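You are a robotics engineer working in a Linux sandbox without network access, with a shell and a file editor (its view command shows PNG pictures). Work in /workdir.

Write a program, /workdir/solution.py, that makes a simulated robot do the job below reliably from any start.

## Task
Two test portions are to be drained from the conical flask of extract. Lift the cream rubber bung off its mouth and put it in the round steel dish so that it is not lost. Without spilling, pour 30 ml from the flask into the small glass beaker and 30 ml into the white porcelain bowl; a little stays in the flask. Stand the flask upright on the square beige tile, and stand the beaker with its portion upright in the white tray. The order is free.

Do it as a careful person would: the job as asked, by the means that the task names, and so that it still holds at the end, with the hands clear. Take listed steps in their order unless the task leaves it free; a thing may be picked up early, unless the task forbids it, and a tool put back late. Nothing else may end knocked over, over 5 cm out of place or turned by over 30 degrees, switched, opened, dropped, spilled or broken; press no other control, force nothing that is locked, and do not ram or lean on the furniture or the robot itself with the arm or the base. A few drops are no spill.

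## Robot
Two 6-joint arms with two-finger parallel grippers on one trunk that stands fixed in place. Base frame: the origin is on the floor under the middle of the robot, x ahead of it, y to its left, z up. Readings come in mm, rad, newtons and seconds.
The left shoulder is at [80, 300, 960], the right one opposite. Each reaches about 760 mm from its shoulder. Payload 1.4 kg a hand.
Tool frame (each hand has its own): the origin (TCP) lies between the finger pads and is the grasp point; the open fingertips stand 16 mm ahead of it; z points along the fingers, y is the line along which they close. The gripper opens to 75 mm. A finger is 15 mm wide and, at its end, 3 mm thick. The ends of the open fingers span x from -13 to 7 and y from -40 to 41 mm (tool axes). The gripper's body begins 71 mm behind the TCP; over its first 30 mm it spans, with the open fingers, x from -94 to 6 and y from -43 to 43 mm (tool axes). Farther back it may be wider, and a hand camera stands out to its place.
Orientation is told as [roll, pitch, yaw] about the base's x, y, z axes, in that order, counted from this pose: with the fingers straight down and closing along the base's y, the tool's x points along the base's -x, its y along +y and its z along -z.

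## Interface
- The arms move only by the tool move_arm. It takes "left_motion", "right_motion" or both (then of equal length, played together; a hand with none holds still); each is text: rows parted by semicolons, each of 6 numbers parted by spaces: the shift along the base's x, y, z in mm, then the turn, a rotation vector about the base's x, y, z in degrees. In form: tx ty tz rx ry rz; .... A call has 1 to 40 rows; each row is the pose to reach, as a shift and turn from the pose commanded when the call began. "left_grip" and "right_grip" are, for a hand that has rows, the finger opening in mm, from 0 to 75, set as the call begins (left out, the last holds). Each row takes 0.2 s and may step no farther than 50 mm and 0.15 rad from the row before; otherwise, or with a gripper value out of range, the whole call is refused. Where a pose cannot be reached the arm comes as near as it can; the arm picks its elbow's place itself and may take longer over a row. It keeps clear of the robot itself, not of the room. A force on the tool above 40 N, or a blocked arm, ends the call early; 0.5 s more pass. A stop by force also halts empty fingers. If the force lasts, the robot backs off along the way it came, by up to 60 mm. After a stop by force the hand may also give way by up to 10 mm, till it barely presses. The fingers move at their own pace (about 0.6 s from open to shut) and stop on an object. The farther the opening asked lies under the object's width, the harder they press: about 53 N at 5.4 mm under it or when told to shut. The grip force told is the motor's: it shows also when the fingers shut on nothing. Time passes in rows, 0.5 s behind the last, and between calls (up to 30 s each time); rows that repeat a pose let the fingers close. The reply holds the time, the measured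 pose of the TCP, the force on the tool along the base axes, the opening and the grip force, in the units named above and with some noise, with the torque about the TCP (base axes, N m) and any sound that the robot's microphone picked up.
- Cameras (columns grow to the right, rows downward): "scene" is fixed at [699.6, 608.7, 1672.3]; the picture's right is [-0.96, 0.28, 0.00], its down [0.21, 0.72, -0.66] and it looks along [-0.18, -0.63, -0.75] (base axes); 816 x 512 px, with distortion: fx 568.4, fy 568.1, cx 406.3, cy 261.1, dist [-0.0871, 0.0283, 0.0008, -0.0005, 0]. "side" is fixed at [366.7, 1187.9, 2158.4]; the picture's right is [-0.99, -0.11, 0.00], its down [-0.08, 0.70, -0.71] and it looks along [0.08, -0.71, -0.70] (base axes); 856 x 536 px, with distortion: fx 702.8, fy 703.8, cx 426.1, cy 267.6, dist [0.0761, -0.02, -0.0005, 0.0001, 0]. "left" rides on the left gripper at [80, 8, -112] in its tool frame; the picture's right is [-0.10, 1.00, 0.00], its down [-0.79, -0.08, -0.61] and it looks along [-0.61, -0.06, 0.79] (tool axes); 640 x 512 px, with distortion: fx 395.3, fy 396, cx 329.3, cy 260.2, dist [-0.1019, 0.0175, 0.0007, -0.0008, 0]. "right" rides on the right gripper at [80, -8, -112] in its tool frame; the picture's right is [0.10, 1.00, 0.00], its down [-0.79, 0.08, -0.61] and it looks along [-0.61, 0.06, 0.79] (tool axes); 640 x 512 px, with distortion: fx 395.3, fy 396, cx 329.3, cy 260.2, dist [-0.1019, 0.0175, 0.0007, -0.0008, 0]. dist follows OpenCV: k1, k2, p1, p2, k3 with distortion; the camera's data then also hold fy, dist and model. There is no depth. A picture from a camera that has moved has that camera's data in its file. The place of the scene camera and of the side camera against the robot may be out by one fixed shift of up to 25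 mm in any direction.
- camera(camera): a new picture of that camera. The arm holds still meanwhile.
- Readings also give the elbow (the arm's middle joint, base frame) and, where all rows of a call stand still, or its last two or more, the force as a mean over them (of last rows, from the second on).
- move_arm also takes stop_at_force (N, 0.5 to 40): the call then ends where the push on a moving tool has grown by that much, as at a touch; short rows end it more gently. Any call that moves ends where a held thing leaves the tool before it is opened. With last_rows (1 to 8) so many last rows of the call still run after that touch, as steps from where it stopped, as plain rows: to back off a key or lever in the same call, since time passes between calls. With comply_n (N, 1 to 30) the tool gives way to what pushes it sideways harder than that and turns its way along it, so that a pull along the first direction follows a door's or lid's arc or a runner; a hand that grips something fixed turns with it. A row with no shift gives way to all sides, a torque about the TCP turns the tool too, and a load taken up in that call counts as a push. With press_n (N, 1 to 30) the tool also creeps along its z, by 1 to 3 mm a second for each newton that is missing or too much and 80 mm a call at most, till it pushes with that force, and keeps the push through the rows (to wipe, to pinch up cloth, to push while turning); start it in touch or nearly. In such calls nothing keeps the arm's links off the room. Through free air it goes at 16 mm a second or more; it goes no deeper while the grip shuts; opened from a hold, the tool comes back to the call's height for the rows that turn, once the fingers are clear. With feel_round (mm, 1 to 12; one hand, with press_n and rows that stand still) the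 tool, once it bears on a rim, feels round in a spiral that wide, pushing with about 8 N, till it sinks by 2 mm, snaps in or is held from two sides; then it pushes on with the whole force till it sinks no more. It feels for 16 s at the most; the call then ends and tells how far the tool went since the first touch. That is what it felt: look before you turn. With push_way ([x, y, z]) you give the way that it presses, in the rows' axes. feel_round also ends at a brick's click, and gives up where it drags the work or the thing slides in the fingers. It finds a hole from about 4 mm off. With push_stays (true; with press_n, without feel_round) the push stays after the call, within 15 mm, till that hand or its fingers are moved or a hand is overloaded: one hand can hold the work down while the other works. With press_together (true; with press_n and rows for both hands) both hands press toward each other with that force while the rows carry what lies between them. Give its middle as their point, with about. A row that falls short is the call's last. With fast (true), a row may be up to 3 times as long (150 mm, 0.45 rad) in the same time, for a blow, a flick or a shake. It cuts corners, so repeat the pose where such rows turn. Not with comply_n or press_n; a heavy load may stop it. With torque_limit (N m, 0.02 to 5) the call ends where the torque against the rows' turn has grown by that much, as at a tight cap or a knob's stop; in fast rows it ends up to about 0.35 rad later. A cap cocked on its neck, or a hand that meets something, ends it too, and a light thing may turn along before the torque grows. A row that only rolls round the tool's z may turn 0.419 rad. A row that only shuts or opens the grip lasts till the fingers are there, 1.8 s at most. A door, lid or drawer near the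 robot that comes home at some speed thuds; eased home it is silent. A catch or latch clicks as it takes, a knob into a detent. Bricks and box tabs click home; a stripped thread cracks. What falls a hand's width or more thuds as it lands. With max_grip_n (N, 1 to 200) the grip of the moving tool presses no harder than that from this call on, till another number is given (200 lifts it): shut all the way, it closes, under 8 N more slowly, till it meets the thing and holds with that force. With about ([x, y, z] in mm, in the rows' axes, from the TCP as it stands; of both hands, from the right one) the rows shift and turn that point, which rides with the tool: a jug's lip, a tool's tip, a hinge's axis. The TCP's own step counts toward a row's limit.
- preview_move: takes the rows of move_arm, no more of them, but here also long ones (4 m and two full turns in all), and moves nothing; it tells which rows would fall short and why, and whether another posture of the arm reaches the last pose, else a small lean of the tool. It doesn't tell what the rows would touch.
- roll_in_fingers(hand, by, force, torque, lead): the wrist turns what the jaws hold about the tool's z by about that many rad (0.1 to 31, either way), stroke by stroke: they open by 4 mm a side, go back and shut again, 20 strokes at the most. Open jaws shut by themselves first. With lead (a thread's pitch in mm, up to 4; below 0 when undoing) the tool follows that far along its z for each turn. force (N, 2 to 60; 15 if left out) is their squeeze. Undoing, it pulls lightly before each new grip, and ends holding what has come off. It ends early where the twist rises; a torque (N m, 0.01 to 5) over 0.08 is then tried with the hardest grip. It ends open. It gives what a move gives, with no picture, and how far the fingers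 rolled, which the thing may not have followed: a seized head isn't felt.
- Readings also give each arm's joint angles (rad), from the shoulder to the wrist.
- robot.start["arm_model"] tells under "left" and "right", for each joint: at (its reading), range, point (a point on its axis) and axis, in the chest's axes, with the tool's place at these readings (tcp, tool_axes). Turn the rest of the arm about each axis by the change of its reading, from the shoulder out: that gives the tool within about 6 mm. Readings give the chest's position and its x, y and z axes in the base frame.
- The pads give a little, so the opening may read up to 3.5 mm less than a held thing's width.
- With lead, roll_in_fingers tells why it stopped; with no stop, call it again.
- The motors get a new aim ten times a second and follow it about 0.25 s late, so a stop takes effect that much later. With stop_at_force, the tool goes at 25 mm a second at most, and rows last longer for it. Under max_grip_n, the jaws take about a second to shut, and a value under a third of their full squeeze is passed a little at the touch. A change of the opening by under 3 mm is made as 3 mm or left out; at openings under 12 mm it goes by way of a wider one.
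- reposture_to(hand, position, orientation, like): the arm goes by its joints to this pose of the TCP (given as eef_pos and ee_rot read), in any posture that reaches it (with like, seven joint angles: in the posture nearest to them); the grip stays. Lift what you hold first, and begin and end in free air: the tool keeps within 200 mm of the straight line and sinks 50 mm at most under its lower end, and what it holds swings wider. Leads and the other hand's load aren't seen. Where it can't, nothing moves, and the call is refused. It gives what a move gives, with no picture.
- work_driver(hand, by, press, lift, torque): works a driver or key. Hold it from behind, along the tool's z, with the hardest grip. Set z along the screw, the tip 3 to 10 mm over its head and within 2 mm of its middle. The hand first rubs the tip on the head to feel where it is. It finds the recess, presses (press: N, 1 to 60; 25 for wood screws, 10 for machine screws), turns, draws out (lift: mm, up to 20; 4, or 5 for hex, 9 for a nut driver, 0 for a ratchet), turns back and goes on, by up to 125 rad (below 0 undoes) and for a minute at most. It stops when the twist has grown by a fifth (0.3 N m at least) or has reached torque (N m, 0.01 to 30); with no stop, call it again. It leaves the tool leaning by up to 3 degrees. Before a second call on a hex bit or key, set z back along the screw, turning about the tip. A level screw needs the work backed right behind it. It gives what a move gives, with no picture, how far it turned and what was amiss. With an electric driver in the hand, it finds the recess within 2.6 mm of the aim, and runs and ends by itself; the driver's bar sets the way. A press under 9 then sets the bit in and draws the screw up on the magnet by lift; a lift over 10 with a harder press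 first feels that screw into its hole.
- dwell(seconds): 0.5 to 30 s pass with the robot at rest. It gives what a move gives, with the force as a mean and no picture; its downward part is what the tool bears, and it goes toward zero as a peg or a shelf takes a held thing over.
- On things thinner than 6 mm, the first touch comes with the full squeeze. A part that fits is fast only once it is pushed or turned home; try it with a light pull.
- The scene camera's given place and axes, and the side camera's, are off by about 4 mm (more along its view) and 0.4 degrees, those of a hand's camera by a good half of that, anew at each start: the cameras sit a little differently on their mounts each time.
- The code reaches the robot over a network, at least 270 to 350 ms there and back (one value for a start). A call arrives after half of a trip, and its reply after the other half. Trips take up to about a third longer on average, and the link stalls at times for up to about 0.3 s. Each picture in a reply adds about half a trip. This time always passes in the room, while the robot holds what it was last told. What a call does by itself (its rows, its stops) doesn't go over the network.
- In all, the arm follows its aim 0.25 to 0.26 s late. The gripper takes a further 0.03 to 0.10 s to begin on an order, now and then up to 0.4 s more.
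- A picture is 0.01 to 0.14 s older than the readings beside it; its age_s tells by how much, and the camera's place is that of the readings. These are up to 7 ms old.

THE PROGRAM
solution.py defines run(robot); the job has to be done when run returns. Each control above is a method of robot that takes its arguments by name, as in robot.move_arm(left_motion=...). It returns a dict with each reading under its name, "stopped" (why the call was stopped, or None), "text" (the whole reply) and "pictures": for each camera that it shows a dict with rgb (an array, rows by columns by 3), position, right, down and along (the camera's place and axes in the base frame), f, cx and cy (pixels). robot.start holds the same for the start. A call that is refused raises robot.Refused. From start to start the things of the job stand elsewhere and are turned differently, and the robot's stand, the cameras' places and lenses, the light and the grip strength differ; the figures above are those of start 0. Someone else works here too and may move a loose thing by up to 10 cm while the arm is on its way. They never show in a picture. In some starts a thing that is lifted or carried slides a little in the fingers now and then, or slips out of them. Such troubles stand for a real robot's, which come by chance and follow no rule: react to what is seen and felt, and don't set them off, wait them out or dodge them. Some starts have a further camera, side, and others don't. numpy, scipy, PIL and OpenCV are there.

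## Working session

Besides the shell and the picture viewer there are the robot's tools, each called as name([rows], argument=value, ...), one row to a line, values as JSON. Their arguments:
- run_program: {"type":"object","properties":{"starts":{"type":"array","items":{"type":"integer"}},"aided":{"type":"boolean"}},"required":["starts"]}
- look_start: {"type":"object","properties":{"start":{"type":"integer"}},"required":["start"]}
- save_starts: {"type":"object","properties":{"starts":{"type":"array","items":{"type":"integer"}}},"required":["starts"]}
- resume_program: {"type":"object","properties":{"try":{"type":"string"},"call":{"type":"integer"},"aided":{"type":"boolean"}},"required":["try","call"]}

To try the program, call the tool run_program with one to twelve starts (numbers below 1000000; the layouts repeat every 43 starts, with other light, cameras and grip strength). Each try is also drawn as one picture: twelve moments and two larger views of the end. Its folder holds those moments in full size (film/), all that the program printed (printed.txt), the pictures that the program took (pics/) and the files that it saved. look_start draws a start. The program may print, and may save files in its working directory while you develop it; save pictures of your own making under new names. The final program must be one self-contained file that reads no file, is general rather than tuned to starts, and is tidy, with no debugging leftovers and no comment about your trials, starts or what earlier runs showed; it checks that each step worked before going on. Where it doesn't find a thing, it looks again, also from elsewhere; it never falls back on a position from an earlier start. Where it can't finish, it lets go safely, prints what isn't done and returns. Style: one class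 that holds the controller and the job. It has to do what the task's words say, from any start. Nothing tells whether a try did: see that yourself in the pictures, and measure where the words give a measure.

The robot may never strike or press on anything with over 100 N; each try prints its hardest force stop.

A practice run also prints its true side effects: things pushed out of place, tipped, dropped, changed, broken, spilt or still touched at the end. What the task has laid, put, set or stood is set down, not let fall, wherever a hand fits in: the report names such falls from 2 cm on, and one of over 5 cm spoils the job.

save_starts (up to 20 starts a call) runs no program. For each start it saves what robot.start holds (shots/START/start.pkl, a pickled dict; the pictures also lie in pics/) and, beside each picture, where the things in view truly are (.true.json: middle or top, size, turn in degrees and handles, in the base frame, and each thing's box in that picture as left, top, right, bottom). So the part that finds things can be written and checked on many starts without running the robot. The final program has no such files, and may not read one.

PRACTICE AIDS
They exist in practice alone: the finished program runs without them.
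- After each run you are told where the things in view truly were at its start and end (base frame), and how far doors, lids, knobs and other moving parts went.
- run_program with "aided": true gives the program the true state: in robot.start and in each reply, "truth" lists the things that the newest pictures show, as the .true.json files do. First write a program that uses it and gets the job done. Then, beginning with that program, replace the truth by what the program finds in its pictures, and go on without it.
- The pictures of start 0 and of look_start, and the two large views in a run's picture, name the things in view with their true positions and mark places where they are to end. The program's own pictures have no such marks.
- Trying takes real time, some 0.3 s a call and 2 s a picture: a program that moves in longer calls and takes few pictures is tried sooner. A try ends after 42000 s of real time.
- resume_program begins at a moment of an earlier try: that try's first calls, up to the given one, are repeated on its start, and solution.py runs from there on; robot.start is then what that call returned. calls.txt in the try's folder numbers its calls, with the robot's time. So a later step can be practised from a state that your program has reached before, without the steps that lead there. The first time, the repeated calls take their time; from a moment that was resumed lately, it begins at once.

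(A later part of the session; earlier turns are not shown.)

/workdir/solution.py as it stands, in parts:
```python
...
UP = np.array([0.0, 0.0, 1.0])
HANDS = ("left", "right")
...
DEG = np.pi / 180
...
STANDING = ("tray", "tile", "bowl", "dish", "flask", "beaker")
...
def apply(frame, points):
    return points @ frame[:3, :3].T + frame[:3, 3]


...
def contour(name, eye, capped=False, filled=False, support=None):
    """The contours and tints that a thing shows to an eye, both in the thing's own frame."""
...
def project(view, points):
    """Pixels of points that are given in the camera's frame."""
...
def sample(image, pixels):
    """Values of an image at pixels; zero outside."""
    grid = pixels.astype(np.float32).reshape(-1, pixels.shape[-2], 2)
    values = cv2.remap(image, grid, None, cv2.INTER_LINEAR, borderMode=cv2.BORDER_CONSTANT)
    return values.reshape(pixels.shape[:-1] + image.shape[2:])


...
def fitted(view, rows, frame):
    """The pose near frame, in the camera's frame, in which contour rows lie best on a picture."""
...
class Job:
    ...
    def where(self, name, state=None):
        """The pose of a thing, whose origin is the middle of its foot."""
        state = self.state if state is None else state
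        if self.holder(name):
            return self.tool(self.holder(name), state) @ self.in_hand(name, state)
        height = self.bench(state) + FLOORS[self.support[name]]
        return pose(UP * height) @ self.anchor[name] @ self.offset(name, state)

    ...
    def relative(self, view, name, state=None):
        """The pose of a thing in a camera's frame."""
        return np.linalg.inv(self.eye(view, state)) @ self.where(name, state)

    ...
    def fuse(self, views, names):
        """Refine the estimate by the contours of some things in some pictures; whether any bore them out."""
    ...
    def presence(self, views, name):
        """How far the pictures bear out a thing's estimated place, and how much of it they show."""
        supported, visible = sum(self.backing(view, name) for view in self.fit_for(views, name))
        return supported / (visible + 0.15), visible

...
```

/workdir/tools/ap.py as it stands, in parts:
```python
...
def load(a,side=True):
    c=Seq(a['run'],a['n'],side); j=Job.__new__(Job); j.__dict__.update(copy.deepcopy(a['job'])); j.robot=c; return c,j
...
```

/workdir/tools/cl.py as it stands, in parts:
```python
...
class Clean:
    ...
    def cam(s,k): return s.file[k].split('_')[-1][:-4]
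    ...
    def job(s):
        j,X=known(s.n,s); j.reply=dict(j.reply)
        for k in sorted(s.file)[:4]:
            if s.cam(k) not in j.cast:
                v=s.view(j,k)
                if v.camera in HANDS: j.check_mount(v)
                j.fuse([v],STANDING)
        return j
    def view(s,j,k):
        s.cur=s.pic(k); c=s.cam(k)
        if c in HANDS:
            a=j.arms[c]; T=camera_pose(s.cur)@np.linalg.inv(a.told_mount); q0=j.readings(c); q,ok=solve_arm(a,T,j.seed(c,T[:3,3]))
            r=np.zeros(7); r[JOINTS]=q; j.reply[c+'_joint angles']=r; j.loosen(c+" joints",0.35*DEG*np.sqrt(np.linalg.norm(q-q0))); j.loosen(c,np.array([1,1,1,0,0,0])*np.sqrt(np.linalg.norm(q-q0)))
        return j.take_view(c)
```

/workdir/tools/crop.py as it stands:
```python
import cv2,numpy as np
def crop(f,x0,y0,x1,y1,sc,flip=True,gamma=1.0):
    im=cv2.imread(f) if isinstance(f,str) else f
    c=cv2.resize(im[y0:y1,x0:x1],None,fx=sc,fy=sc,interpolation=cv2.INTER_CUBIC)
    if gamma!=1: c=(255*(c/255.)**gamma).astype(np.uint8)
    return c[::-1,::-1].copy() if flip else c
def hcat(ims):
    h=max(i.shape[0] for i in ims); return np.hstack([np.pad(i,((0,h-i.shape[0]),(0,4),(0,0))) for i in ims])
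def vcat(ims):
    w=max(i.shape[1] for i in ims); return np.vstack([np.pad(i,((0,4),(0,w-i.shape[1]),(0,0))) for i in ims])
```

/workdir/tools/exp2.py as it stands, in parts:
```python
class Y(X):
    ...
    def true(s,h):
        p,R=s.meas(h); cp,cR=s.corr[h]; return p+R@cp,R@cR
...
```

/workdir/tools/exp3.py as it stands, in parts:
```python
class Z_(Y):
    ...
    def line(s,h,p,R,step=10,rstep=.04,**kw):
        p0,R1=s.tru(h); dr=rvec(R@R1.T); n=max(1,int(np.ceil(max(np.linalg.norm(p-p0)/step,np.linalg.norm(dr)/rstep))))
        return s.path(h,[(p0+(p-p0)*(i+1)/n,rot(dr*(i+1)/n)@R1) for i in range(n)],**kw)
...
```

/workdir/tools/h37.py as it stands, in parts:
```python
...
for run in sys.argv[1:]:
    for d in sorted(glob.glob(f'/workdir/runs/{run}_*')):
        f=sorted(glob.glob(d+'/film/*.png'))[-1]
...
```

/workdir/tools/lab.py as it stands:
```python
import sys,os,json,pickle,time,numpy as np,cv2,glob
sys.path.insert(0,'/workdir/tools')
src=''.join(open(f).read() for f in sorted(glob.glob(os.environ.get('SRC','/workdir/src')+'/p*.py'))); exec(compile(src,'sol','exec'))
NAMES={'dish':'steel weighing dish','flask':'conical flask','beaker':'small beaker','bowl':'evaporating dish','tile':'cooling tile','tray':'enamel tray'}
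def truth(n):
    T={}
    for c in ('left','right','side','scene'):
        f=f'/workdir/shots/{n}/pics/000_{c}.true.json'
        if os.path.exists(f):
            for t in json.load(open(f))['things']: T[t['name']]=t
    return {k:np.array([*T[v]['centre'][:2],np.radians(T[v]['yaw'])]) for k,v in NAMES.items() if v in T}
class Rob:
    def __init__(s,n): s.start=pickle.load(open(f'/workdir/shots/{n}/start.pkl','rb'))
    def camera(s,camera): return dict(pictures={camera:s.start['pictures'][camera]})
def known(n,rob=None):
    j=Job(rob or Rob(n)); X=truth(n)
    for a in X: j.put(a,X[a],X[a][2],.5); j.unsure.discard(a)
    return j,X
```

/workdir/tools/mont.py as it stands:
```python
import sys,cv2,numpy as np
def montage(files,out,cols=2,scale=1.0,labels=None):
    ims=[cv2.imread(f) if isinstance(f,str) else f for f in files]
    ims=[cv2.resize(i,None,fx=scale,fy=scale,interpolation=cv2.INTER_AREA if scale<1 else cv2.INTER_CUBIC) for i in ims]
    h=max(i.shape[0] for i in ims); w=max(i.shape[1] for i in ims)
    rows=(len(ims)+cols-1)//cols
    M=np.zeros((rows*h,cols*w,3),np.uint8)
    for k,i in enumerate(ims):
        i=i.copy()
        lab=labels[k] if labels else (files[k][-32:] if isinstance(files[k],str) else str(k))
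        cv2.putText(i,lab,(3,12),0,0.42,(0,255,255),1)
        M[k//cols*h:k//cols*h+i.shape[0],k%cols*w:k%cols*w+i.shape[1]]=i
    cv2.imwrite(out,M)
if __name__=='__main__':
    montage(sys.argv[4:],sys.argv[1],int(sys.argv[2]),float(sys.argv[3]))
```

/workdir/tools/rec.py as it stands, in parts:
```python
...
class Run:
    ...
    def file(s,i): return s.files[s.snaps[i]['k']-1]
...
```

View /workdir/view/flask038.png

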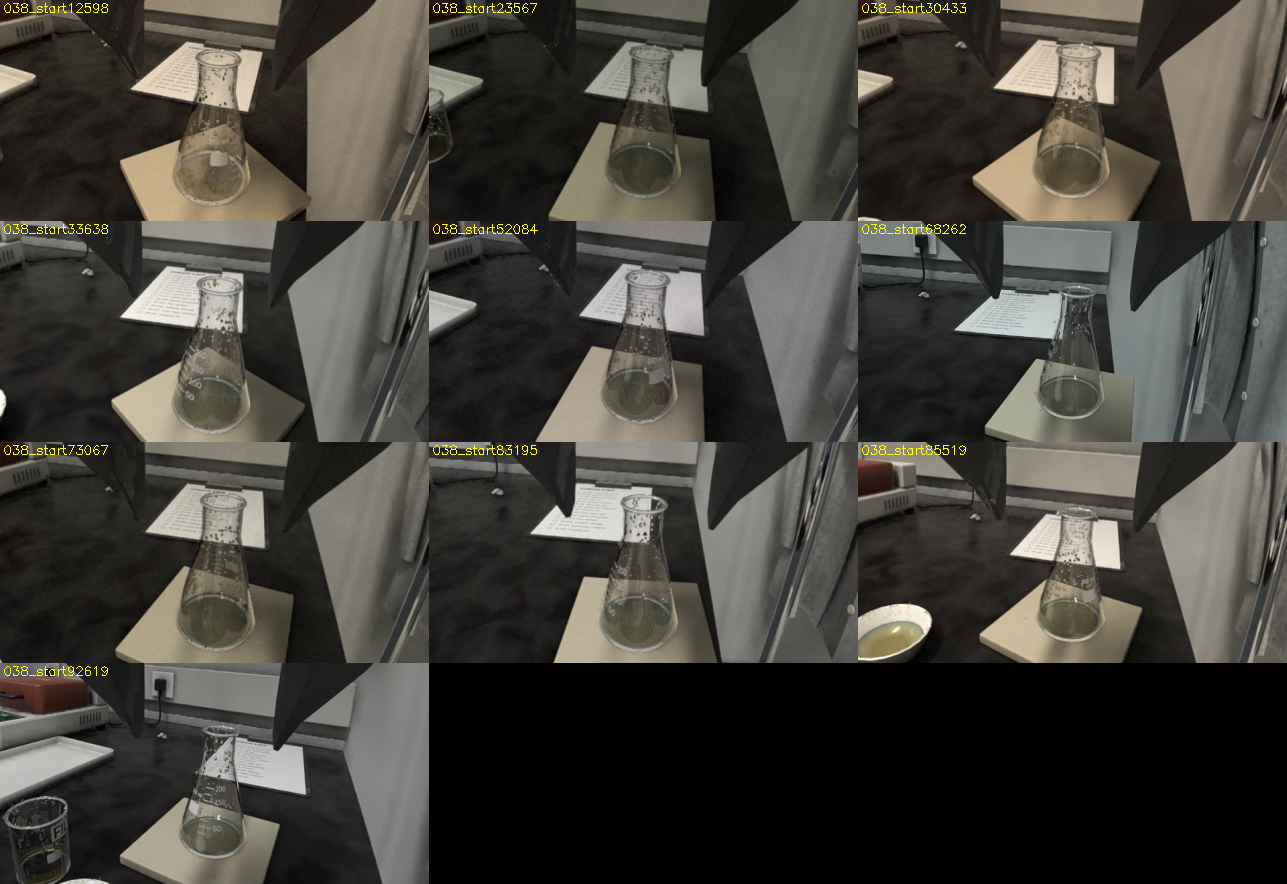

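View /workdir/view/tray038.png

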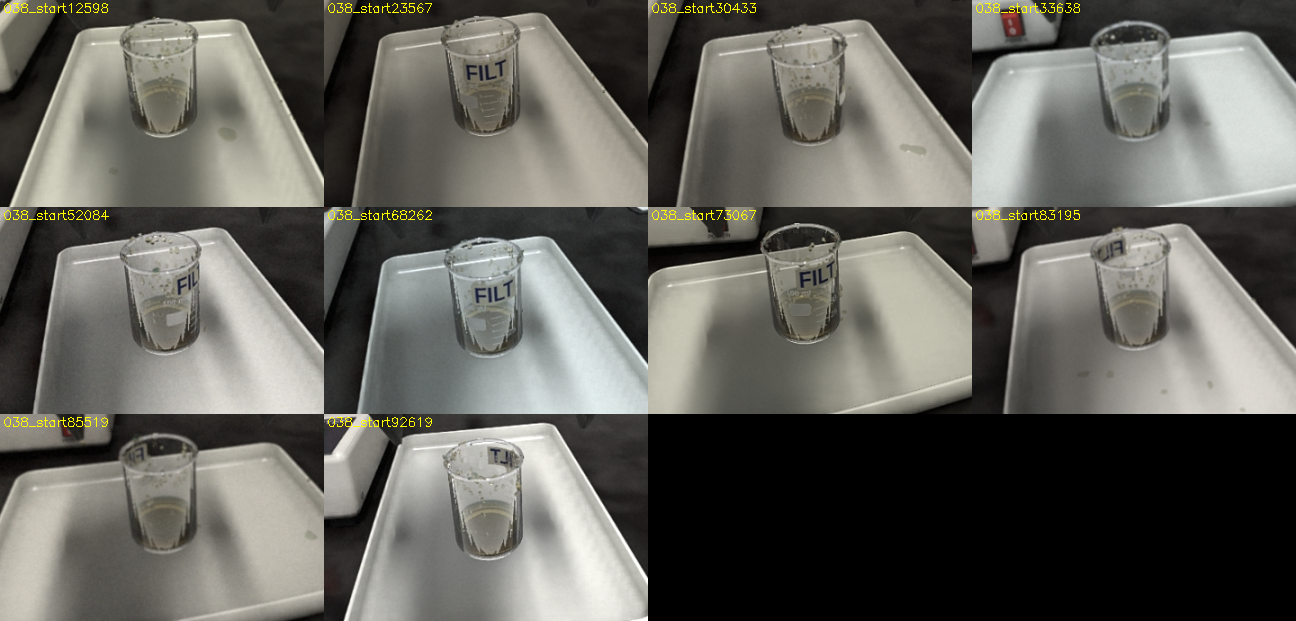

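View /workdir/view/dropsb038.png

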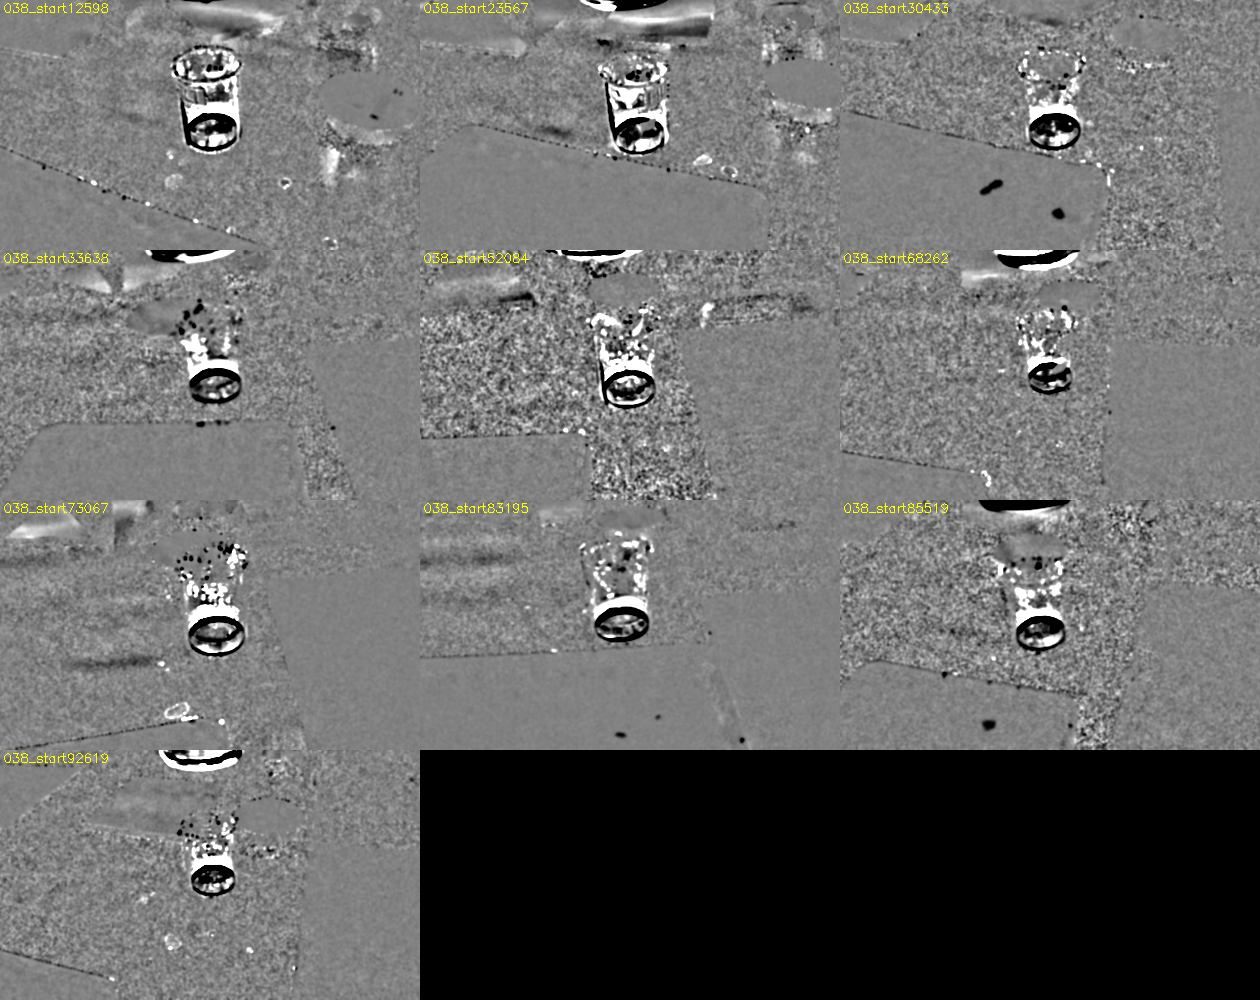

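View /workdir/view/dropsw038.png

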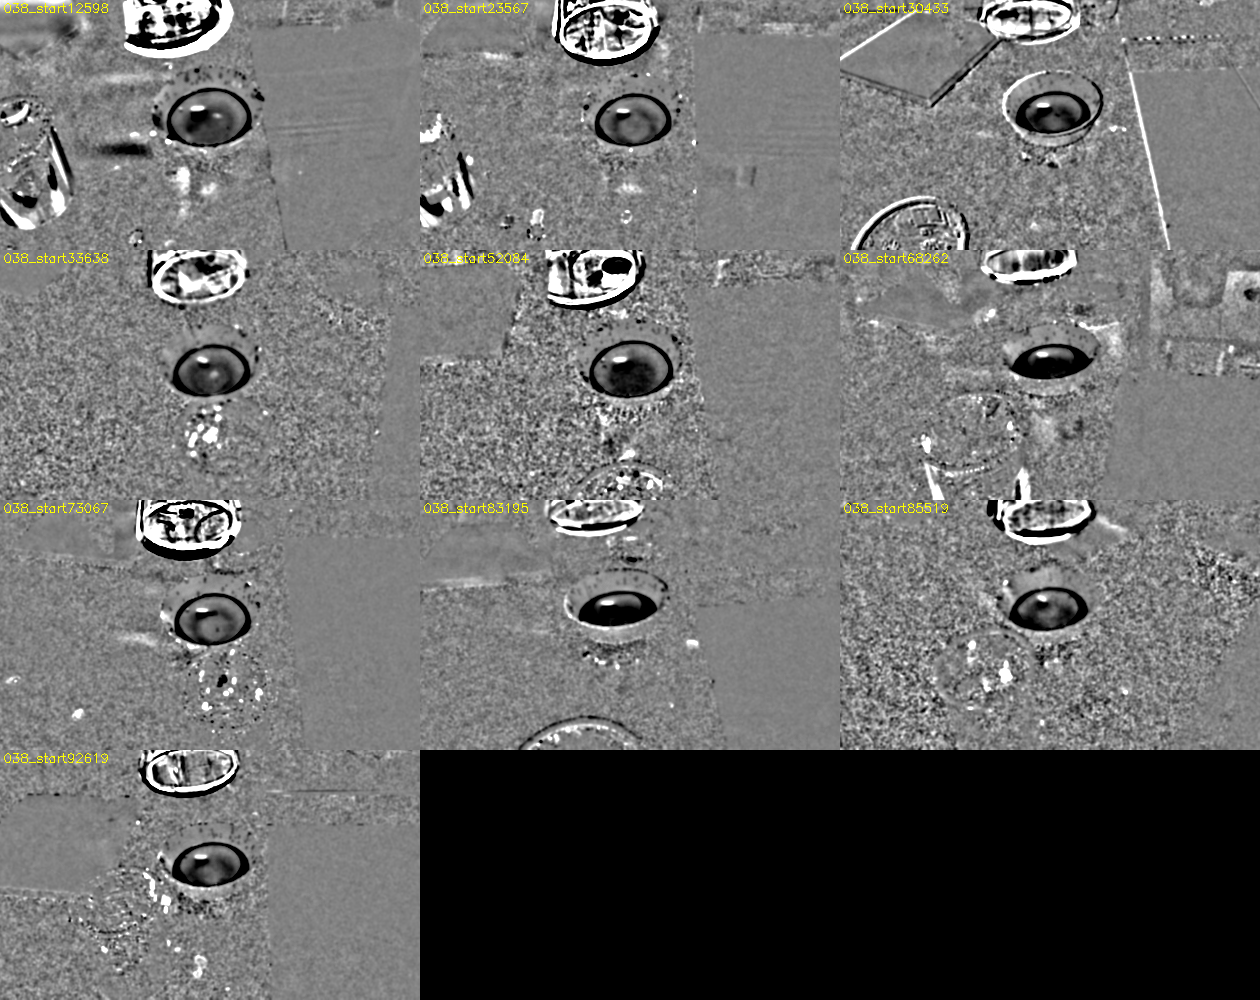

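```bash
cd /workdir/tools && export OMP_NUM_THREADS=1 OPENBLAS_NUM_THREADS=1; cat h38.py; for s in 12598 83195 92619; do cat ../runs/038_start$s/printed.txt; done; sed -n 1,260p ../src/p5_pour.py
```

```text
from cl import *
ims=[];labs=[]
for d in sorted(glob.glob(f'/workdir/runs/{sys.argv[1]}_*')):
    f=sorted(glob.glob(d+'/pics/*_right.png'),key=lambda f:int(os.path.basename(f).split('_')[0]))
    c=Clean(sys.argv[1],int(d.split('start')[1]))
    ks=[k for k in sorted(c.file) if c.cam(k)=='right' and not (k-1 in c.file and c.cam(k-1)=='left')]
    ims.append(cv2.imread(c.file[ks[-1]])[0:330,0:640][::-1,::-1].copy()); labs.append(os.path.basename(d))
montage(ims,'/workdir/view/a.png',3,.67,labs)
done, with 32 ml in the beaker and 32 ml in the bowl
done, with 30 ml in the beaker and 28 ml in the bowl
only the fingertips reach the flask; taking it anew
done, with 30 ml in the beaker and 30 ml in the bowl

    # ------------------------------------------------------------ pouring

    def pour_pose(self, plan, tilt, grip=None):
        """The tool's pose for a tilt of the flask, with the lip as low over the vessel as the hand allows."""
        grip = self.in_hand("flask") if grip is None else grip
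        radius, rim = BULK[plan.vessel][0]
        axes = rotation(UP * plan.heading) @ rotation([0, tilt, 0]) @ rotation(-UP * plan.side)
        lip = rotation(UP * plan.heading) @ [-SETBACK[plan.vessel], 0, rim + max(LEAST_FALL, 205 * np.cos(tilt) - 6)]
        flask = pose(lip - axes @ [LIP_RADIUS * np.cos(plan.side), LIP_RADIUS * np.sin(plan.side), FLASK_HEIGHT], axes)
        tool = flask @ np.linalg.inv(grip)
        x, y, z, size = np.vstack([moved_balls(tool, hand_balls(held_width("flask", grip))),
                                   moved_balls(flask, thing_balls("flask"))]).T
        floor = np.clip(rim - 2 * (np.hypot(x, y) - size - radius - 2), 5, rim) + RIM_GAP
        return shifted(tool, plan.spot + UP * (max((floor + size - z).max(), 0) + plan.rise))

    def pour_poses(self, plan, grip=None):
        """Poses along the whole of a pour."""
        return [self.pour_pose(plan, tilt, grip) for tilt in (*WAY_TILTS, LAST_TILT[plan.vessel])]

    def fall(self, plan, grip):
        """How high the lip is over the vessel's rim while the extract runs."""
        mouth = apply(self.pour_pose(plan, LAST_TILT[plan.vessel] - 5 * DEG, grip) @ grip, UP * FLASK_HEIGHT)
        return mouth[2] - LIP_RADIUS - plan.spot[2] - BULK[plan.vessel][0][1]

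    def pour_plans(self, vessel, grip, margin=6, highest=40):
        """The ways to tip the flask over a vessel that the right arm can follow to the end, the best first."""
        ahead = self.heading("right", self.spot(vessel))
        kinds = [SimpleNamespace(vessel=vessel, spot=self.spot(vessel), heading=0, side=side * DEG, rise=rise)
                 for side in POUR_SIDES for rise in (0, 5, 11, 18)]
        for kind in kinds:
            kind.fall = round(self.fall(kind, grip), 1)
            kind.flaw = 0.025 * kind.fall + 0.15 * (kind.side < 0)
        for kind in sorted(kinds, key=lambda kind: kind.flaw):
            for turn in (0, 12, -12, 25, -25, 40, -40, 55, -55) if kind.fall <= highest else ():
                plan = SimpleNamespace(**{**vars(kind), "heading": ahead + kind.side + turn * DEG})
                if self.clear_path("right", self.pour_poses(plan, grip), margin, [vessel], ("flask", grip), POUR_SLACK):
                    yield plan

    def lookouts(self, plan, grip):
        """Poses from which the left hand's camera can read the level during a pour, as (flaw, pose), best first."""
        goals = self.pour_poses(plan, grip)
        path = self.solve_all("right", goals, self.seed("right", goals[0][:3, 3]))
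        busy, blocking = (self.swept("right", part, ("flask", grip)) for part in (path, path[-2:]))
        target = plan.spot + UP * 17
        if plan.vessel == "bowl":
            blocking = np.vstack([blocking, moved_balls(self.where("beaker"), thing_balls("beaker"))])
        wall = ring(24 if plan.vessel == "beaker" else 33, 0, 0, 36)
        choices = []
        for distance in (290, 320, 350, 380, 420):
            for rank, elevation in enumerate(WATCH_ANGLES[plan.vessel]):
                for turn in range(-75, 46, 15):
                    goal = self.vantage("left", target, distance, elevation * DEG, turn * DEG)
                    eye = (goal @ self.arms["left"].mount)[:3, 3]
                    side = facing(wall, eye - target)
                    read = wall[side > 0.7 if plan.vessel == "beaker" else side < 0.2, :3] + target
                    choices.append((distance / 1000 + 0.05 * rank - in_sight(eye, read, blocking).mean() + 0.74, goal))
        for flaw, goal in sorted(choices, key=lambda choice: choice[0]):
            angles = self.solve("left", goal, self.seed("left", goal[:3, 3]), SLACK) if flaw < 0.7 else None
            if angles is not None and self.room("left", [angles], ["arm", "flask"]) > 25:
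                balls = self.swept("left", [angles])
                if apart(balls, busy) > ARM_GAP + 15 and not ((balls[:, 0] > 610) & (balls[:, 1] > 260)).any():
                    yield flaw, goal

    def plan_pour(self, vessel, grip):
        """Ways to pour into a vessel with a good view of its level, the best first."""
        ranked = []
        for plan in islice(self.pour_plans(vessel, grip), 16):
            if len(ranked) > 2 and min(flaw for flaw, _ in ranked) < plan.flaw + 0.15:
                break
            ranked += [(flaw + plan.flaw, plan) for flaw, _ in islice(self.lookouts(plan, grip), 1)]
        return [plan for _, plan in sorted(ranked, key=lambda entry: entry[0])]

    def on_target(self, plan, covered=False):
        """Look; whether the vessel stands where a plan has it. Only then is the plan's aim refined."""
        stayed = self.stays(plan.vessel, covered)
        if not stayed or np.linalg.norm(self.spot(plan.vessel) - plan.spot) > ASTRAY:
            return False
        plan.spot = self.spot(plan.vessel)
        return True

    def take_position(self, vessel, tried):
        """Hold the flask upright over a vessel, with the left hand's camera on it; gives the plan, or None."""
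        for _ in range(5):
            self.withdraw("left")
            grip = self.in_hand("flask")
            plans = self.plan_pour(vessel, grip)
            if not plans:
                return None
            plan = plans[tried % len(plans)]
            lookouts = [goal for _, goal in islice(self.lookouts(plan, grip), 8)]
            arrived = self.travel("right", self.pour_pose(plan, 0))
            stayed = self.on_target(plan)
            self.check_hold("right")
            if arrived and stayed:
                arrived = any(self.travel("left", goal) for goal in lookouts)
                stayed = self.on_target(plan)
            if not stayed:
                self.look_again(vessel)
                continue
            plan.path = self.solve_all("right", self.pour_poses(plan))
            if arrived and plan.path is not None:
                return plan
            tried += 1
        return None

    def tilt(self):
        return np.arccos(np.clip(self.where("flask")[2, 2], -1, 1))

    def make_way(self):
        """If the left arm has just held up the right one, move it a little further off; whether that was done."""
        steps = [(0, 25, 0), (0, 0, 25), (25, 0, 0)] if "meet the other arm" in self.reply["text"] else []
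        return any(self.travel("left", shifted(self.tool("left"), step)) for step in steps)

    def tip(self, plan, tilt, speed):
        """Tip the flask about its lip."""
        for _ in range(3):
            tilts = np.linspace(self.tilt(), tilt, int(abs(tilt - self.tilt()) / (4 * DEG)) + 2)[1:]
            path = self.solve_all("right", [self.pour_pose(plan, value) for value in tilts])
            if path is not None and self.run_path("right", path, speed):
                return True
            if not self.make_way():
                break
        return False

    def tip_on(self, plan, tilt, step, ease):
        """Tip the flask a little further. The motors' aims move on as they are, so no joint turns back.

        The arm rises as the flask grows lighter, and a stream from higher up splashes; so the shoulder
        also eases the mouth toward its planned height, by so many mm at the most.
        """
        arm = self.arms["right"]
        path = self.solve_all("right", [self.pour_pose(plan, tilt), self.pour_pose(plan, tilt + step)])
        if path is None:
            return False
        mouth = apply(self.where("flask"), UP * FLASK_HEIGHT)
        planned = apply(self.pour_pose(plan, self.tilt()) @ self.in_hand("flask"), UP * FLASK_HEIGHT)
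        _, points, axes = chain(arm, self.angles("right"))
        change = path[1] - path[0]
        change[1] += np.clip(0.9 * (planned - mouth)[2], -ease, ease / 2) / np.cross(axes[1], mouth - points[1])[2]
        return self.send("right", [arm.aim + share * change for share in (0.3, 0.7, 1)]) or self.make_way()

    def tip_back(self, plan):
        """Cut off the stream and right the flask, if need be along the joint path that was planned."""
        self.tip(plan, max(self.tilt() - 25 * DEG, 0), 18)
        if not self.tip(plan, 0, 22):
            self.run_path("right", [angles for angles, tilt in zip(plan.path, WAY_TILTS) if tilt <= self.tilt()][::-1])

    def gauge(self, vessel):
        """What a vessel holds (ml), as the left hand's camera reads it."""
        view = self.take_view("left")
        frame = self.relative(view, vessel)
        frame = fitted(view, contour(vessel, np.linalg.inv(frame)[:3, 3], filled=True), frame)
        return volume(vessel, beaker_level(view, frame) if vessel == "beaker" else bowl_level(view, frame))

    def measure(self, vessel):
        """What a vessel holds once the stream has run out and the waves have died down."""
        self.reply = self.robot.dwell(seconds=3)
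        return np.median([self.gauge(vessel) for _ in range(3)])

    def lean(self, plan):
        """Tip the flask to where it is about to run; whether it and the vessel are then where they should be."""
        for short, speed, covered in ((28, 18, False), (12, 10, True)):
            arrived = self.tip(plan, self.brink - short * DEG, speed)
            stayed = self.on_target(plan, covered)
            self.check_hold("right")
            if not (arrived and stayed):
                return False
        return True

    def dose(self, plan):
        """Tip on until the vessel holds a portion, in steps that shrink with what is missing.

        Gives whether the flow stalled: the flask is tipped as far as it may be, and that was not enough.
        """
        vessel, unseen = plan.vessel, 0.0
        tilt = self.brink + 0.5 * (PORTION - self.portions[vessel]) / YIELD - 2 * DEG
        tipped = self.tip(plan, tilt, 10) and self.tip_on(plan, tilt, 0, 7)
        for _ in range(12):
            self.brink = self.tilt()
            amount = self.portions[vessel] = self.measure(vessel)
            missing = PORTION - READS_LOW[vessel] - amount
            if missing - 0.7 * unseen < 0.8 or not tipped:
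                return False
            freed = np.clip(0.7 * (missing - unseen), 1, 9 if amount else 13)
            if tilt + freed / YIELD > (MOST_TILT if amount else LAST_TILT)[vessel]:
                break
            tipped = self.tip_on(plan, tilt, freed / YIELD, 0.4 * freed)
            tilt, unseen = tilt + freed / YIELD, UNSEEN[vessel] * (freed + 0.4 * unseen)
        return True

    def pour(self, vessel):
        """Pour a portion into a vessel, check it at rest and top it up; whether there is no more to be done.

        A flow that stalls may mean that the flask has turned in the fingers. So the flask counts as
        empty only when a top-up brings nothing either.
        """
        arm, plan = self.arms["right"], None
        for tried in range(4):
            plan = plan or self.take_position(vessel, tried)
            if plan is None:
                break
            before = self.portions[vessel]
            self.brink = np.clip(self.brink, FIRST_TILT, FIRST_TILT + 3 * DEG + sum(self.portions.values()) / YIELD)
            try:
                ready = self.lean(plan)
                stalled = ready and self.dose(plan)
            finally:
                if arm.held:
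                    arm.weight -= 0.01 * (self.portions[vessel] - before)
                    self.tip_back(plan)
            if not ready:
                plan = None
                continue
            amount = self.portions[vessel] = self.measure(vessel)
            if amount >= PORTION - 3 or (stalled and 0 < before and amount < before + 2):
                self.due.remove(vessel)
                break
            self.look(*HANDS)
            self.check_hold("right")
            if stalled:
                raise InterruptedError("too little ran out of the flask")
        self.withdraw("left")
        return vessel not in self.due

    def drain(self):
        """Pour what is due from the held flask, then stand it on the tile."""
        return all(self.pour(vessel) for vessel in list(self.due)) and self.stand("right", "tile")
```

View /workdir/runs/038_start12598/film.png

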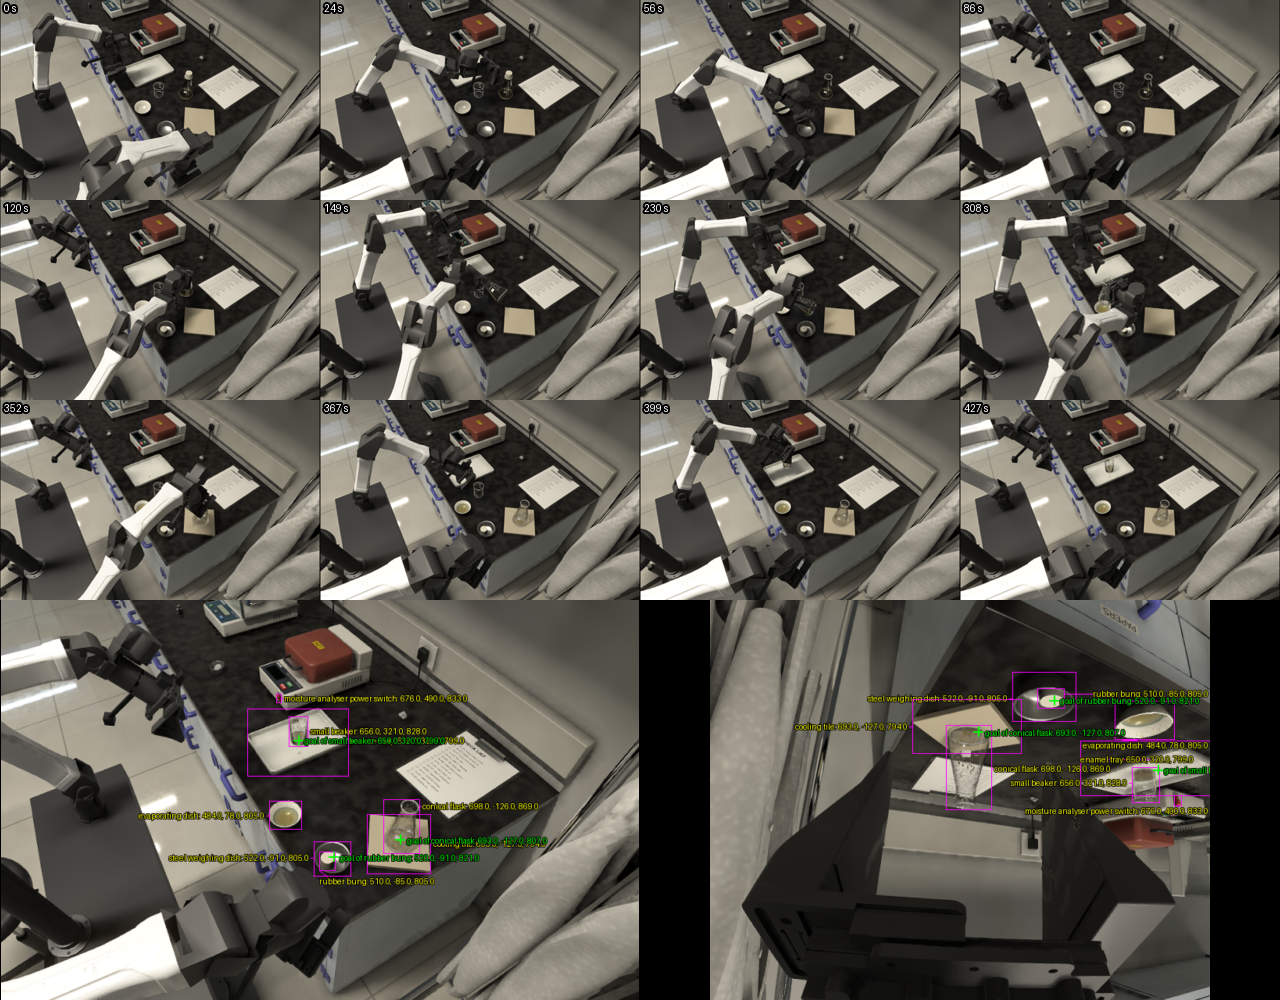

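```bash
cd /workdir/tools && export OMP_NUM_THREADS=1 OPENBLAS_NUM_THREADS=1; cat > h60.py <<'E'
from cl import *
ims=[];labs=[]
for n in (12598,85519,30433):
    c=Clean('038',n)
    ks=[k for k in sorted(c.file) if c.cam(k)=='right']
    single=[k for k in ks if not (k-1 in c.file and c.cam(k-1)=='left')]
    k=single[-1]
    im=cv2.imread(c.file[k])[0:330,0:640][::-1,::-1][50:330,220:430].copy()
    ims.append(im); labs.append(f'{n} {k}')
montage(ims,'/workdir/view/a.png',3,2.0,labs)
E
python h60.py; sed -n 55,85p ../src/p1_head.py
```

```text
}
# How uncertain a thing's pose in the fingers is when it has just been taken.
GRIP_SPREAD = (1.5, 0.4, 1.5, 1e-3, 0.02, 0.01)

# The portion (ml), and the inside of the two vessels as (height, radius).
PORTION = 30.0
INSIDES = {
    "beaker": [(2.3, 24.5), (32, 24.5)],
    "bowl": [(4.2, 22.7), (5, 24.1), (9, 27.6), (13, 30.2), (18, 33), (25, 36.3), (32, 39.3)],
}
# The heights at which a level is looked for.
LEVELS = np.arange(2, 31, 0.25)
# How steeply a camera looks down on a vessel to read its level, and how far the flask is tipped
# to the side of the fingers, the best first (degrees).
WATCH_ANGLES = {"beaker": (38, 34, 43, 30), "bowl": (48, 54, 42, 36, 30)}
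POUR_SIDES = (40, 50, 60, 70, -45, -57, -68)
# How far before a vessel's middle the flask's lip is held, as the stream leaves it in an arc, how high
# over the rim at the least, and how far flask and hand keep off the rim.
SETBACK = {"beaker": 13.0, "bowl": 19.0}
LEAST_FALL, RIM_GAP = 6.5, 4.0
# Tilts that the flask passes on its way to a pour.
WAY_TILTS = np.array([0, 15, 27, 42, 60, 78, 89]) * DEG
# The tilt at which the flask begins to run, and the ml that each further radian frees; for each
# pour, the tilt that it is planned up to and the greatest that it may take.
FIRST_TILT, YIELD = 88 * DEG, 6.0 / DEG
LAST_TILT = {"beaker": 98.5 * DEG, "bowl": 104 * DEG}
MOST_TILT = {"beaker": 103 * DEG, "bowl": 108 * DEG}
# The share of what a step frees that is still to drip, or is hidden by ripples, when the vessel is next read.
UNSEEN = {"beaker": 0.0, "bowl": 0.6}
# How much too little (ml) is read off a vessel while the pouring hand is over it.
READS_LOW = {"beaker": 0.0, "bowl": 1.0}
```

View /workdir/view/a.png

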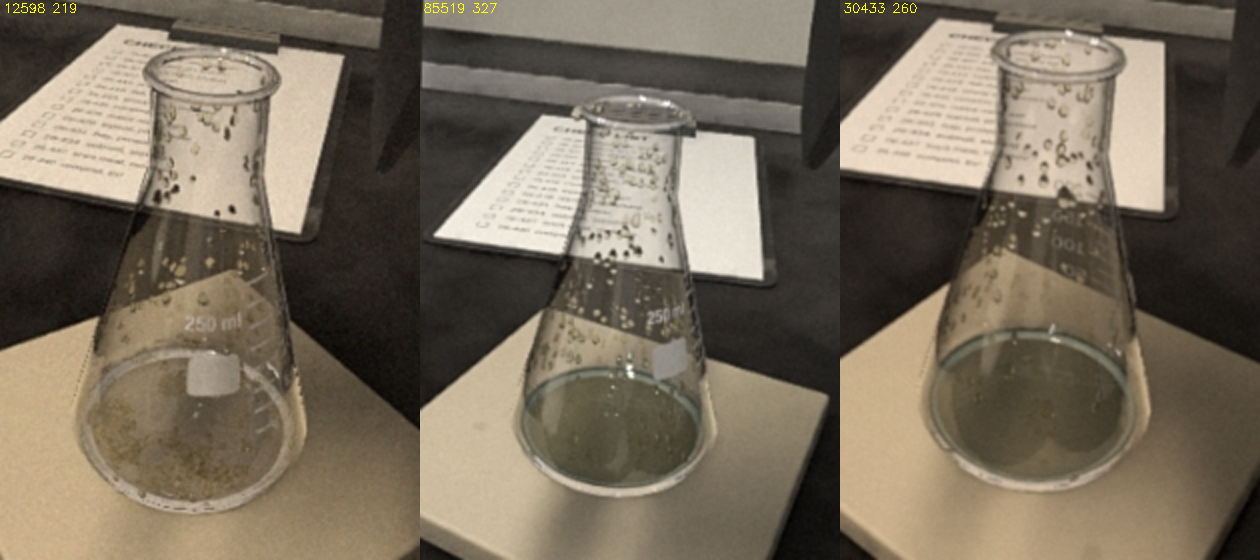

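```bash
cd /workdir/tools && cat cl.py | head -90; grep -n '"flask"' ../src/p1_head.py | head; sed -n 525,590p ../solution.py; python - <<'E'
import json
d=json.load(open('/workdir/shots/12598/pics/000_scene.true.json'))
print(json.dumps(d)[:1800])
E
```

```text
from lab import *
from mont import montage
from crop import *
class Clean:
    def __init__(s,run,n):
        s.n=n; s.dir=f'/workdir/runs/{run}_start{n}'; s.start=Rob(n).start
        s.calls=[l.split() for l in open(s.dir+'/calls.txt') if l.split() and l.split()[0].isdigit()]
        F=sorted(glob.glob(s.dir+'/pics/*.png'),key=lambda f:int(os.path.basename(f).split('_')[0])); F=[f for f in F if not os.path.basename(f).startswith('000_')]
        C=[int(c[0]) for c in s.calls if c[3]=='camera']; assert len(C)==len(F),(len(C),len(F)); s.file=dict(zip(C,F))
        s.rests=[int(c[0]) for c in s.calls if c[3]=='dwell']
    def pic(s,k):
        d=json.load(open(s.file[k][:-3]+'json')); d['rgb']=cv2.imread(s.file[k])[...,::-1]; return d
    def cam(s,k): return s.file[k].split('_')[-1][:-4]
    def camera(s,camera): return dict(pictures={camera:s.cur})
    def job(s):
        j,X=known(s.n,s); j.reply=dict(j.reply)
        for k in sorted(s.file)[:4]:
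            if s.cam(k) not in j.cast:
                v=s.view(j,k)
                if v.camera in HANDS: j.check_mount(v)
                j.fuse([v],STANDING)
        return j
    def view(s,j,k):
        s.cur=s.pic(k); c=s.cam(k)
        if c in HANDS:
            a=j.arms[c]; T=camera_pose(s.cur)@np.linalg.inv(a.told_mount); q0=j.readings(c); q,ok=solve_arm(a,T,j.seed(c,T[:3,3]))
            r=np.zeros(7); r[JOINTS]=q; j.reply[c+'_joint angles']=r; j.loosen(c+" joints",0.35*DEG*np.sqrt(np.linalg.norm(q-q0))); j.loosen(c,np.array([1,1,1,0,0,0])*np.sqrt(np.linalg.norm(q-q0)))
        return j.take_view(c)
29:    "flask": [(41, 45), (33, 75), (26, 105), (20, 138)],
33:STANDING = ("tray", "tile", "bowl", "dish", "flask", "beaker")
37:FLOORS = {None: 0.0, "tile": 12.0, "tray": 3.0, "dish": 2.0, "flask": FLASK_HEIGHT}
38:GOALS = {"bung": "dish", "flask": "tile", "beaker": "tray"}
41:SEEN = {"bung": 0.66, "bowl": 0.55, "dish": 0.45, "tile": 0.45, "tray": 0.45, "flask": 0.38, "beaker": 0.38}
50:    "flask": SimpleNamespace(force=200, weight=2.05,
247:    if name == "flask":
303:    levels = {"flask": [(33, 8, 8), (24, 35, 12), (14, 70, 14), (4, 100, 15), (14, 134, 5)],
    """The pose near frame, in the camera's frame, in which contour rows lie best on a picture."""
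    prior = np.diag(np.array([4, 4, 4, 0.01, 0.01, 0.01]) ** -2.0)
    error, moved = np.zeros(6), frame
    for reach in (7, 5, 4, 3, 2.5, 2.5):
        weight, pull = contour_pull(view, *trace(view, rows, moved), reach, moved[:3, 3])
        error += np.linalg.solve(weight + prior, pull - prior @ error)
        moved = pose(frame[:3, 3] + error[:3], rotation(error[3:]) @ frame[:3, :3])
    return moved


def wall_pixels(view, vessel, frame, turns):
    """Pixels of a vessel's inner wall: a row for each level, a column for each turn from its nearest side."""
    eye = np.linalg.inv(frame)[:3, 3]
    bearings = np.arctan2(eye[1], eye[0]) + turns
    radii = np.interp(LEVELS, *np.transpose(INSIDES[vessel]))[:, None]
    wall = np.stack(np.broadcast_arrays(radii * np.cos(bearings), radii * np.sin(bearings), LEVELS[:, None]), -1)
    return project(view, apply(frame, wall))


def beaker_level(view, frame):
    """The height up to which the beaker's near wall is amber; zero where it is not.

    The white scale on the glass hides some of that, so at each height the yellowest part counts.
    """
    yellow = np.sort(sample(view.yellowness, wall_pixels(view, "beaker", frame, np.linspace(-40, 40, 21) * DEG)))
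    profile, low = yellow[:, -8:].mean(1), LEVELS < 15
    peak = profile[low].argmax()
    plain = profile[peak:].min()
    if np.median(yellow[low], 1).max() < plain + 0.08:
        return 0.0
    return LEVELS[peak + np.argmax(profile[peak:] - plain <= 0.4 * (profile[peak] - plain))]


def bowl_level(view, frame):
    """The level in the bowl, from where the amber on its far wall fades out; zero where there is none.

    Only the hue counts, as the flask and the hand cast shadows there. At its very edge the extract
    is too shallow to look amber, while the lens spreads the colour by some two pixels.
    """
    pixels = wall_pixels(view, "bowl", frame, np.linspace(120, 240, 25) * DEG)
    hue = sample(view.colours @ np.float32([0.25, 0.75, -1]), pixels)
    profile = np.median(hue - np.median(hue[-24:], 0), 1)
    peak = profile.argmax()
    if profile[peak] < 0.08:
        return 0.0
    strong, faint = np.interp([-0.08, -0.04], -np.minimum.accumulate(profile[peak:]), LEVELS[peak:])
    return faint + min(faint - strong, 2.2) + 1.45 - 2 * np.linalg.norm(frame[:3, 3]) / view.focal[0]


def volume(vessel, level):
    """What a vessel holds (ml) up to a level."""
    heights, radii = np.transpose(INSIDES[vessel])
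    depth = max(level - heights[0], 0)
    return np.pi * depth * np.mean(np.interp(heights[0] + np.linspace(0, depth, 50), heights, radii) ** 2) / 1000


def drift(points, twists):
    """Points after small motions (shift, rotation vector) of their frame; one set per motion."""
    return points + twists[:, None, :3] + np.cross(twists[:, None, 3:], points)


def around(spot, reach):
    """The square area round a spot, as far as it lies on the bench."""
    return [np.clip([centre - reach, centre + reach], *limits) for centre, limits in zip(spot, WORK_AREA)]


{"time_s": 0.0, "things": [{"name": "rubber bung", "centre": [739.0, 56.0, 939.0], "size": [38.0, 38.0, 26.0], "yaw": -17.0, "tilt": 0, "foot_top_z": [926.0, 952.0], "box": [471, 180, 491, 203]}, {"name": "steel weighing dish", "centre": [521.0, -91.0, 805.0], "size": [83.0, 85.0, 34.0], "yaw": 12.0, "tilt": 0, "foot_top_z": [788.0, 822.0], "box": [400, 309, 447, 350]}, {"name": "conical flask", "centre": [740.0, 56.0, 857.0], "size": [81.0, 83.0, 138.0], "yaw": -17.0, "tilt": 0, "foot_top_z": [788.0, 926.0], "box": [455, 192, 493, 254]}, {"name": "small beaker", "centre": [608.0, 129.0, 824.0], "size": [56.0, 53.0, 72.0], "yaw": 164.0, "tilt": 0, "foot_top_z": [788.0, 860.0], "box": [391, 210, 419, 251]}, {"name": "evaporating dish", "centre": [484.0, 78.0, 805.0], "size": [84.0, 84.0, 33.0], "yaw": 49.0, "tilt": 0, "foot_top_z": [788.0, 821.0], "box": [343, 257, 384, 293]}, {"name": "cooling tile", "centre": [693.0, -127.0, 794.0], "size": [150.0, 150.0, 12.0], "yaw": 143.0, "tilt": 0, "foot_top_z": [788.0, 800.0], "box": [469, 274, 549, 350]}, {"name": "enamel tray", "centre": [650.0, 320.0, 799.0], "size": [260.0, 180.0, 22.0], "yaw": 0.0, "tilt": 0, "foot_top_z": [788.0, 810.0], "box": [317, 139, 444, 225]},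 {"name": "moisture analyser power switch", "centre": [676.0, 490.0, 833.0], "moves": "turns", "axis": [0.0, 1.0, 0.0], "pivot": [680.0, 490.0, 834.0], "now": -0.0, "shut_open": [0.0, 24.0], "box": [352, 120, 358, 131]}, {"name": "moisture analyser stop key", "centre": [697.0, 495.0, 865.0], "moves": "slides", "axis": [0.0, 0.0, -1.0], "now": -0.0, "shut_open": [0.0, 3.0], "box": [356, 107, 366, 116]}, {"name": "moisture analyser start key", "centre": [720.0, 495.0, 865.0], "moves": "slides", "axis": [0.0, 0.0, -1.0], "now": -0.0, "shut_open": [0.0, 3.0], "box":
```

```bash
cd /workdir/tools && export OMP_NUM_THREADS=1 OPENBLAS_NUM_THREADS=1; cat > h61.py <<'E'
from cl import *
ims=[];labs=[]
run=sys.argv[1]
for d in sorted(glob.glob(f'/workdir/runs/{run}_*')):
    n=int(d.split('start')[1]); R=Clean(run,n); j=R.job()
    best=[]
    for k in sorted(R.file)[:16]:
        if R.cam(k) not in HANDS: continue
        v=R.view(j,k); j.fuse([v],STANDING)
        fr=j.relative(v,'flask'); e=np.linalg.inv(fr)[:3,3]
        p=project(v,apply(fr,UP*15))
        if not (40<p[0]<600 and 40<p[1]<330): continue
        if j.presence([v],'flask')[0]<.4: continue
        el=np.degrees(np.arcsin(e[2]/np.linalg.norm(e)))
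        f=fitted(v,contour('flask',e,capped=True,filled=True),fr)
        best.append((np.linalg.norm(e)/np.cos(np.radians(el)),k,v,f,el,np.linalg.norm(e)))
    if not best: print(n,'none'); continue
    _,k,v,f,el,dist=min(best,key=lambda b:b[0])
    e=np.linalg.inv(f)[:3,3]
    b=np.arctan2(e[1],e[0])+np.linspace(-60,60,300)*DEG
    H=np.linspace(40,-5,270)
    r=np.interp(H,[-5,0,4,10,22,40],[35,35,38,38.5,36.3,32])[:,None]
    W=np.stack(np.broadcast_arrays(r*np.cos(b),r*np.sin(b),H[:,None]),-1)
    px=project(v,apply(f,W)).astype(np.float32)
    im=cv2.remap(cv2.imread(R.file[k]),px[...,0],px[...,1],cv2.INTER_CUBIC)
    im=np.clip(im*(70/np.median(im)),0,255).astype(np.uint8)
    for h in range(0,41,5):
        y=int((40-h)*6); cv2.line(im,(0,y),(14,y),(0,255,0),1); cv2.putText(im,str(h),(16,y+4),0,.35,(0,255,0))
    Y=np.median(sample(v.yellowness,px)[:,75:225],1)[::-1]; h=H[::-1]
    m=(h>5)&(h<16); pk=np.argmax(np.where(m,Y,-9)); plain=Y[pk:].min()
    lv=h[pk+np.argmax(Y[pk:]-plain<=.45*(Y[pk]-plain))]
    print(n,k,R.cam(k),'d%d e%d level %.1f'%(dist,el,lv))
    ims.append(im); labs.append(f'{n} {lv:.1f}')
montage(ims,'/workdir/view/a.png',4,1,labs)
E
grep -n "^def contour" ../solution.py; python h61.py 038
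```

```text
378:def contour(name, eye, capped=False, filled=False, support=None):
512:def contour_pull(view, points, normals, kinds, reach, pivot):
12598 10 left d367 e38 level 17.6
23567 10 right d370 e38 level 17.2
30433 14 left d366 e38 level 17.4
33638 18 left d348 e15 level 14.9
52084 14 left d361 e37 level 17.2
68262 10 right d364 e39 level 17.2
73067 10 right d364 e38 level 17.4
83195 14 right d369 e38 level 17.8
85519 18 left d322 e21 level 16.2
92619 18 left d373 e18 level 15.9
```

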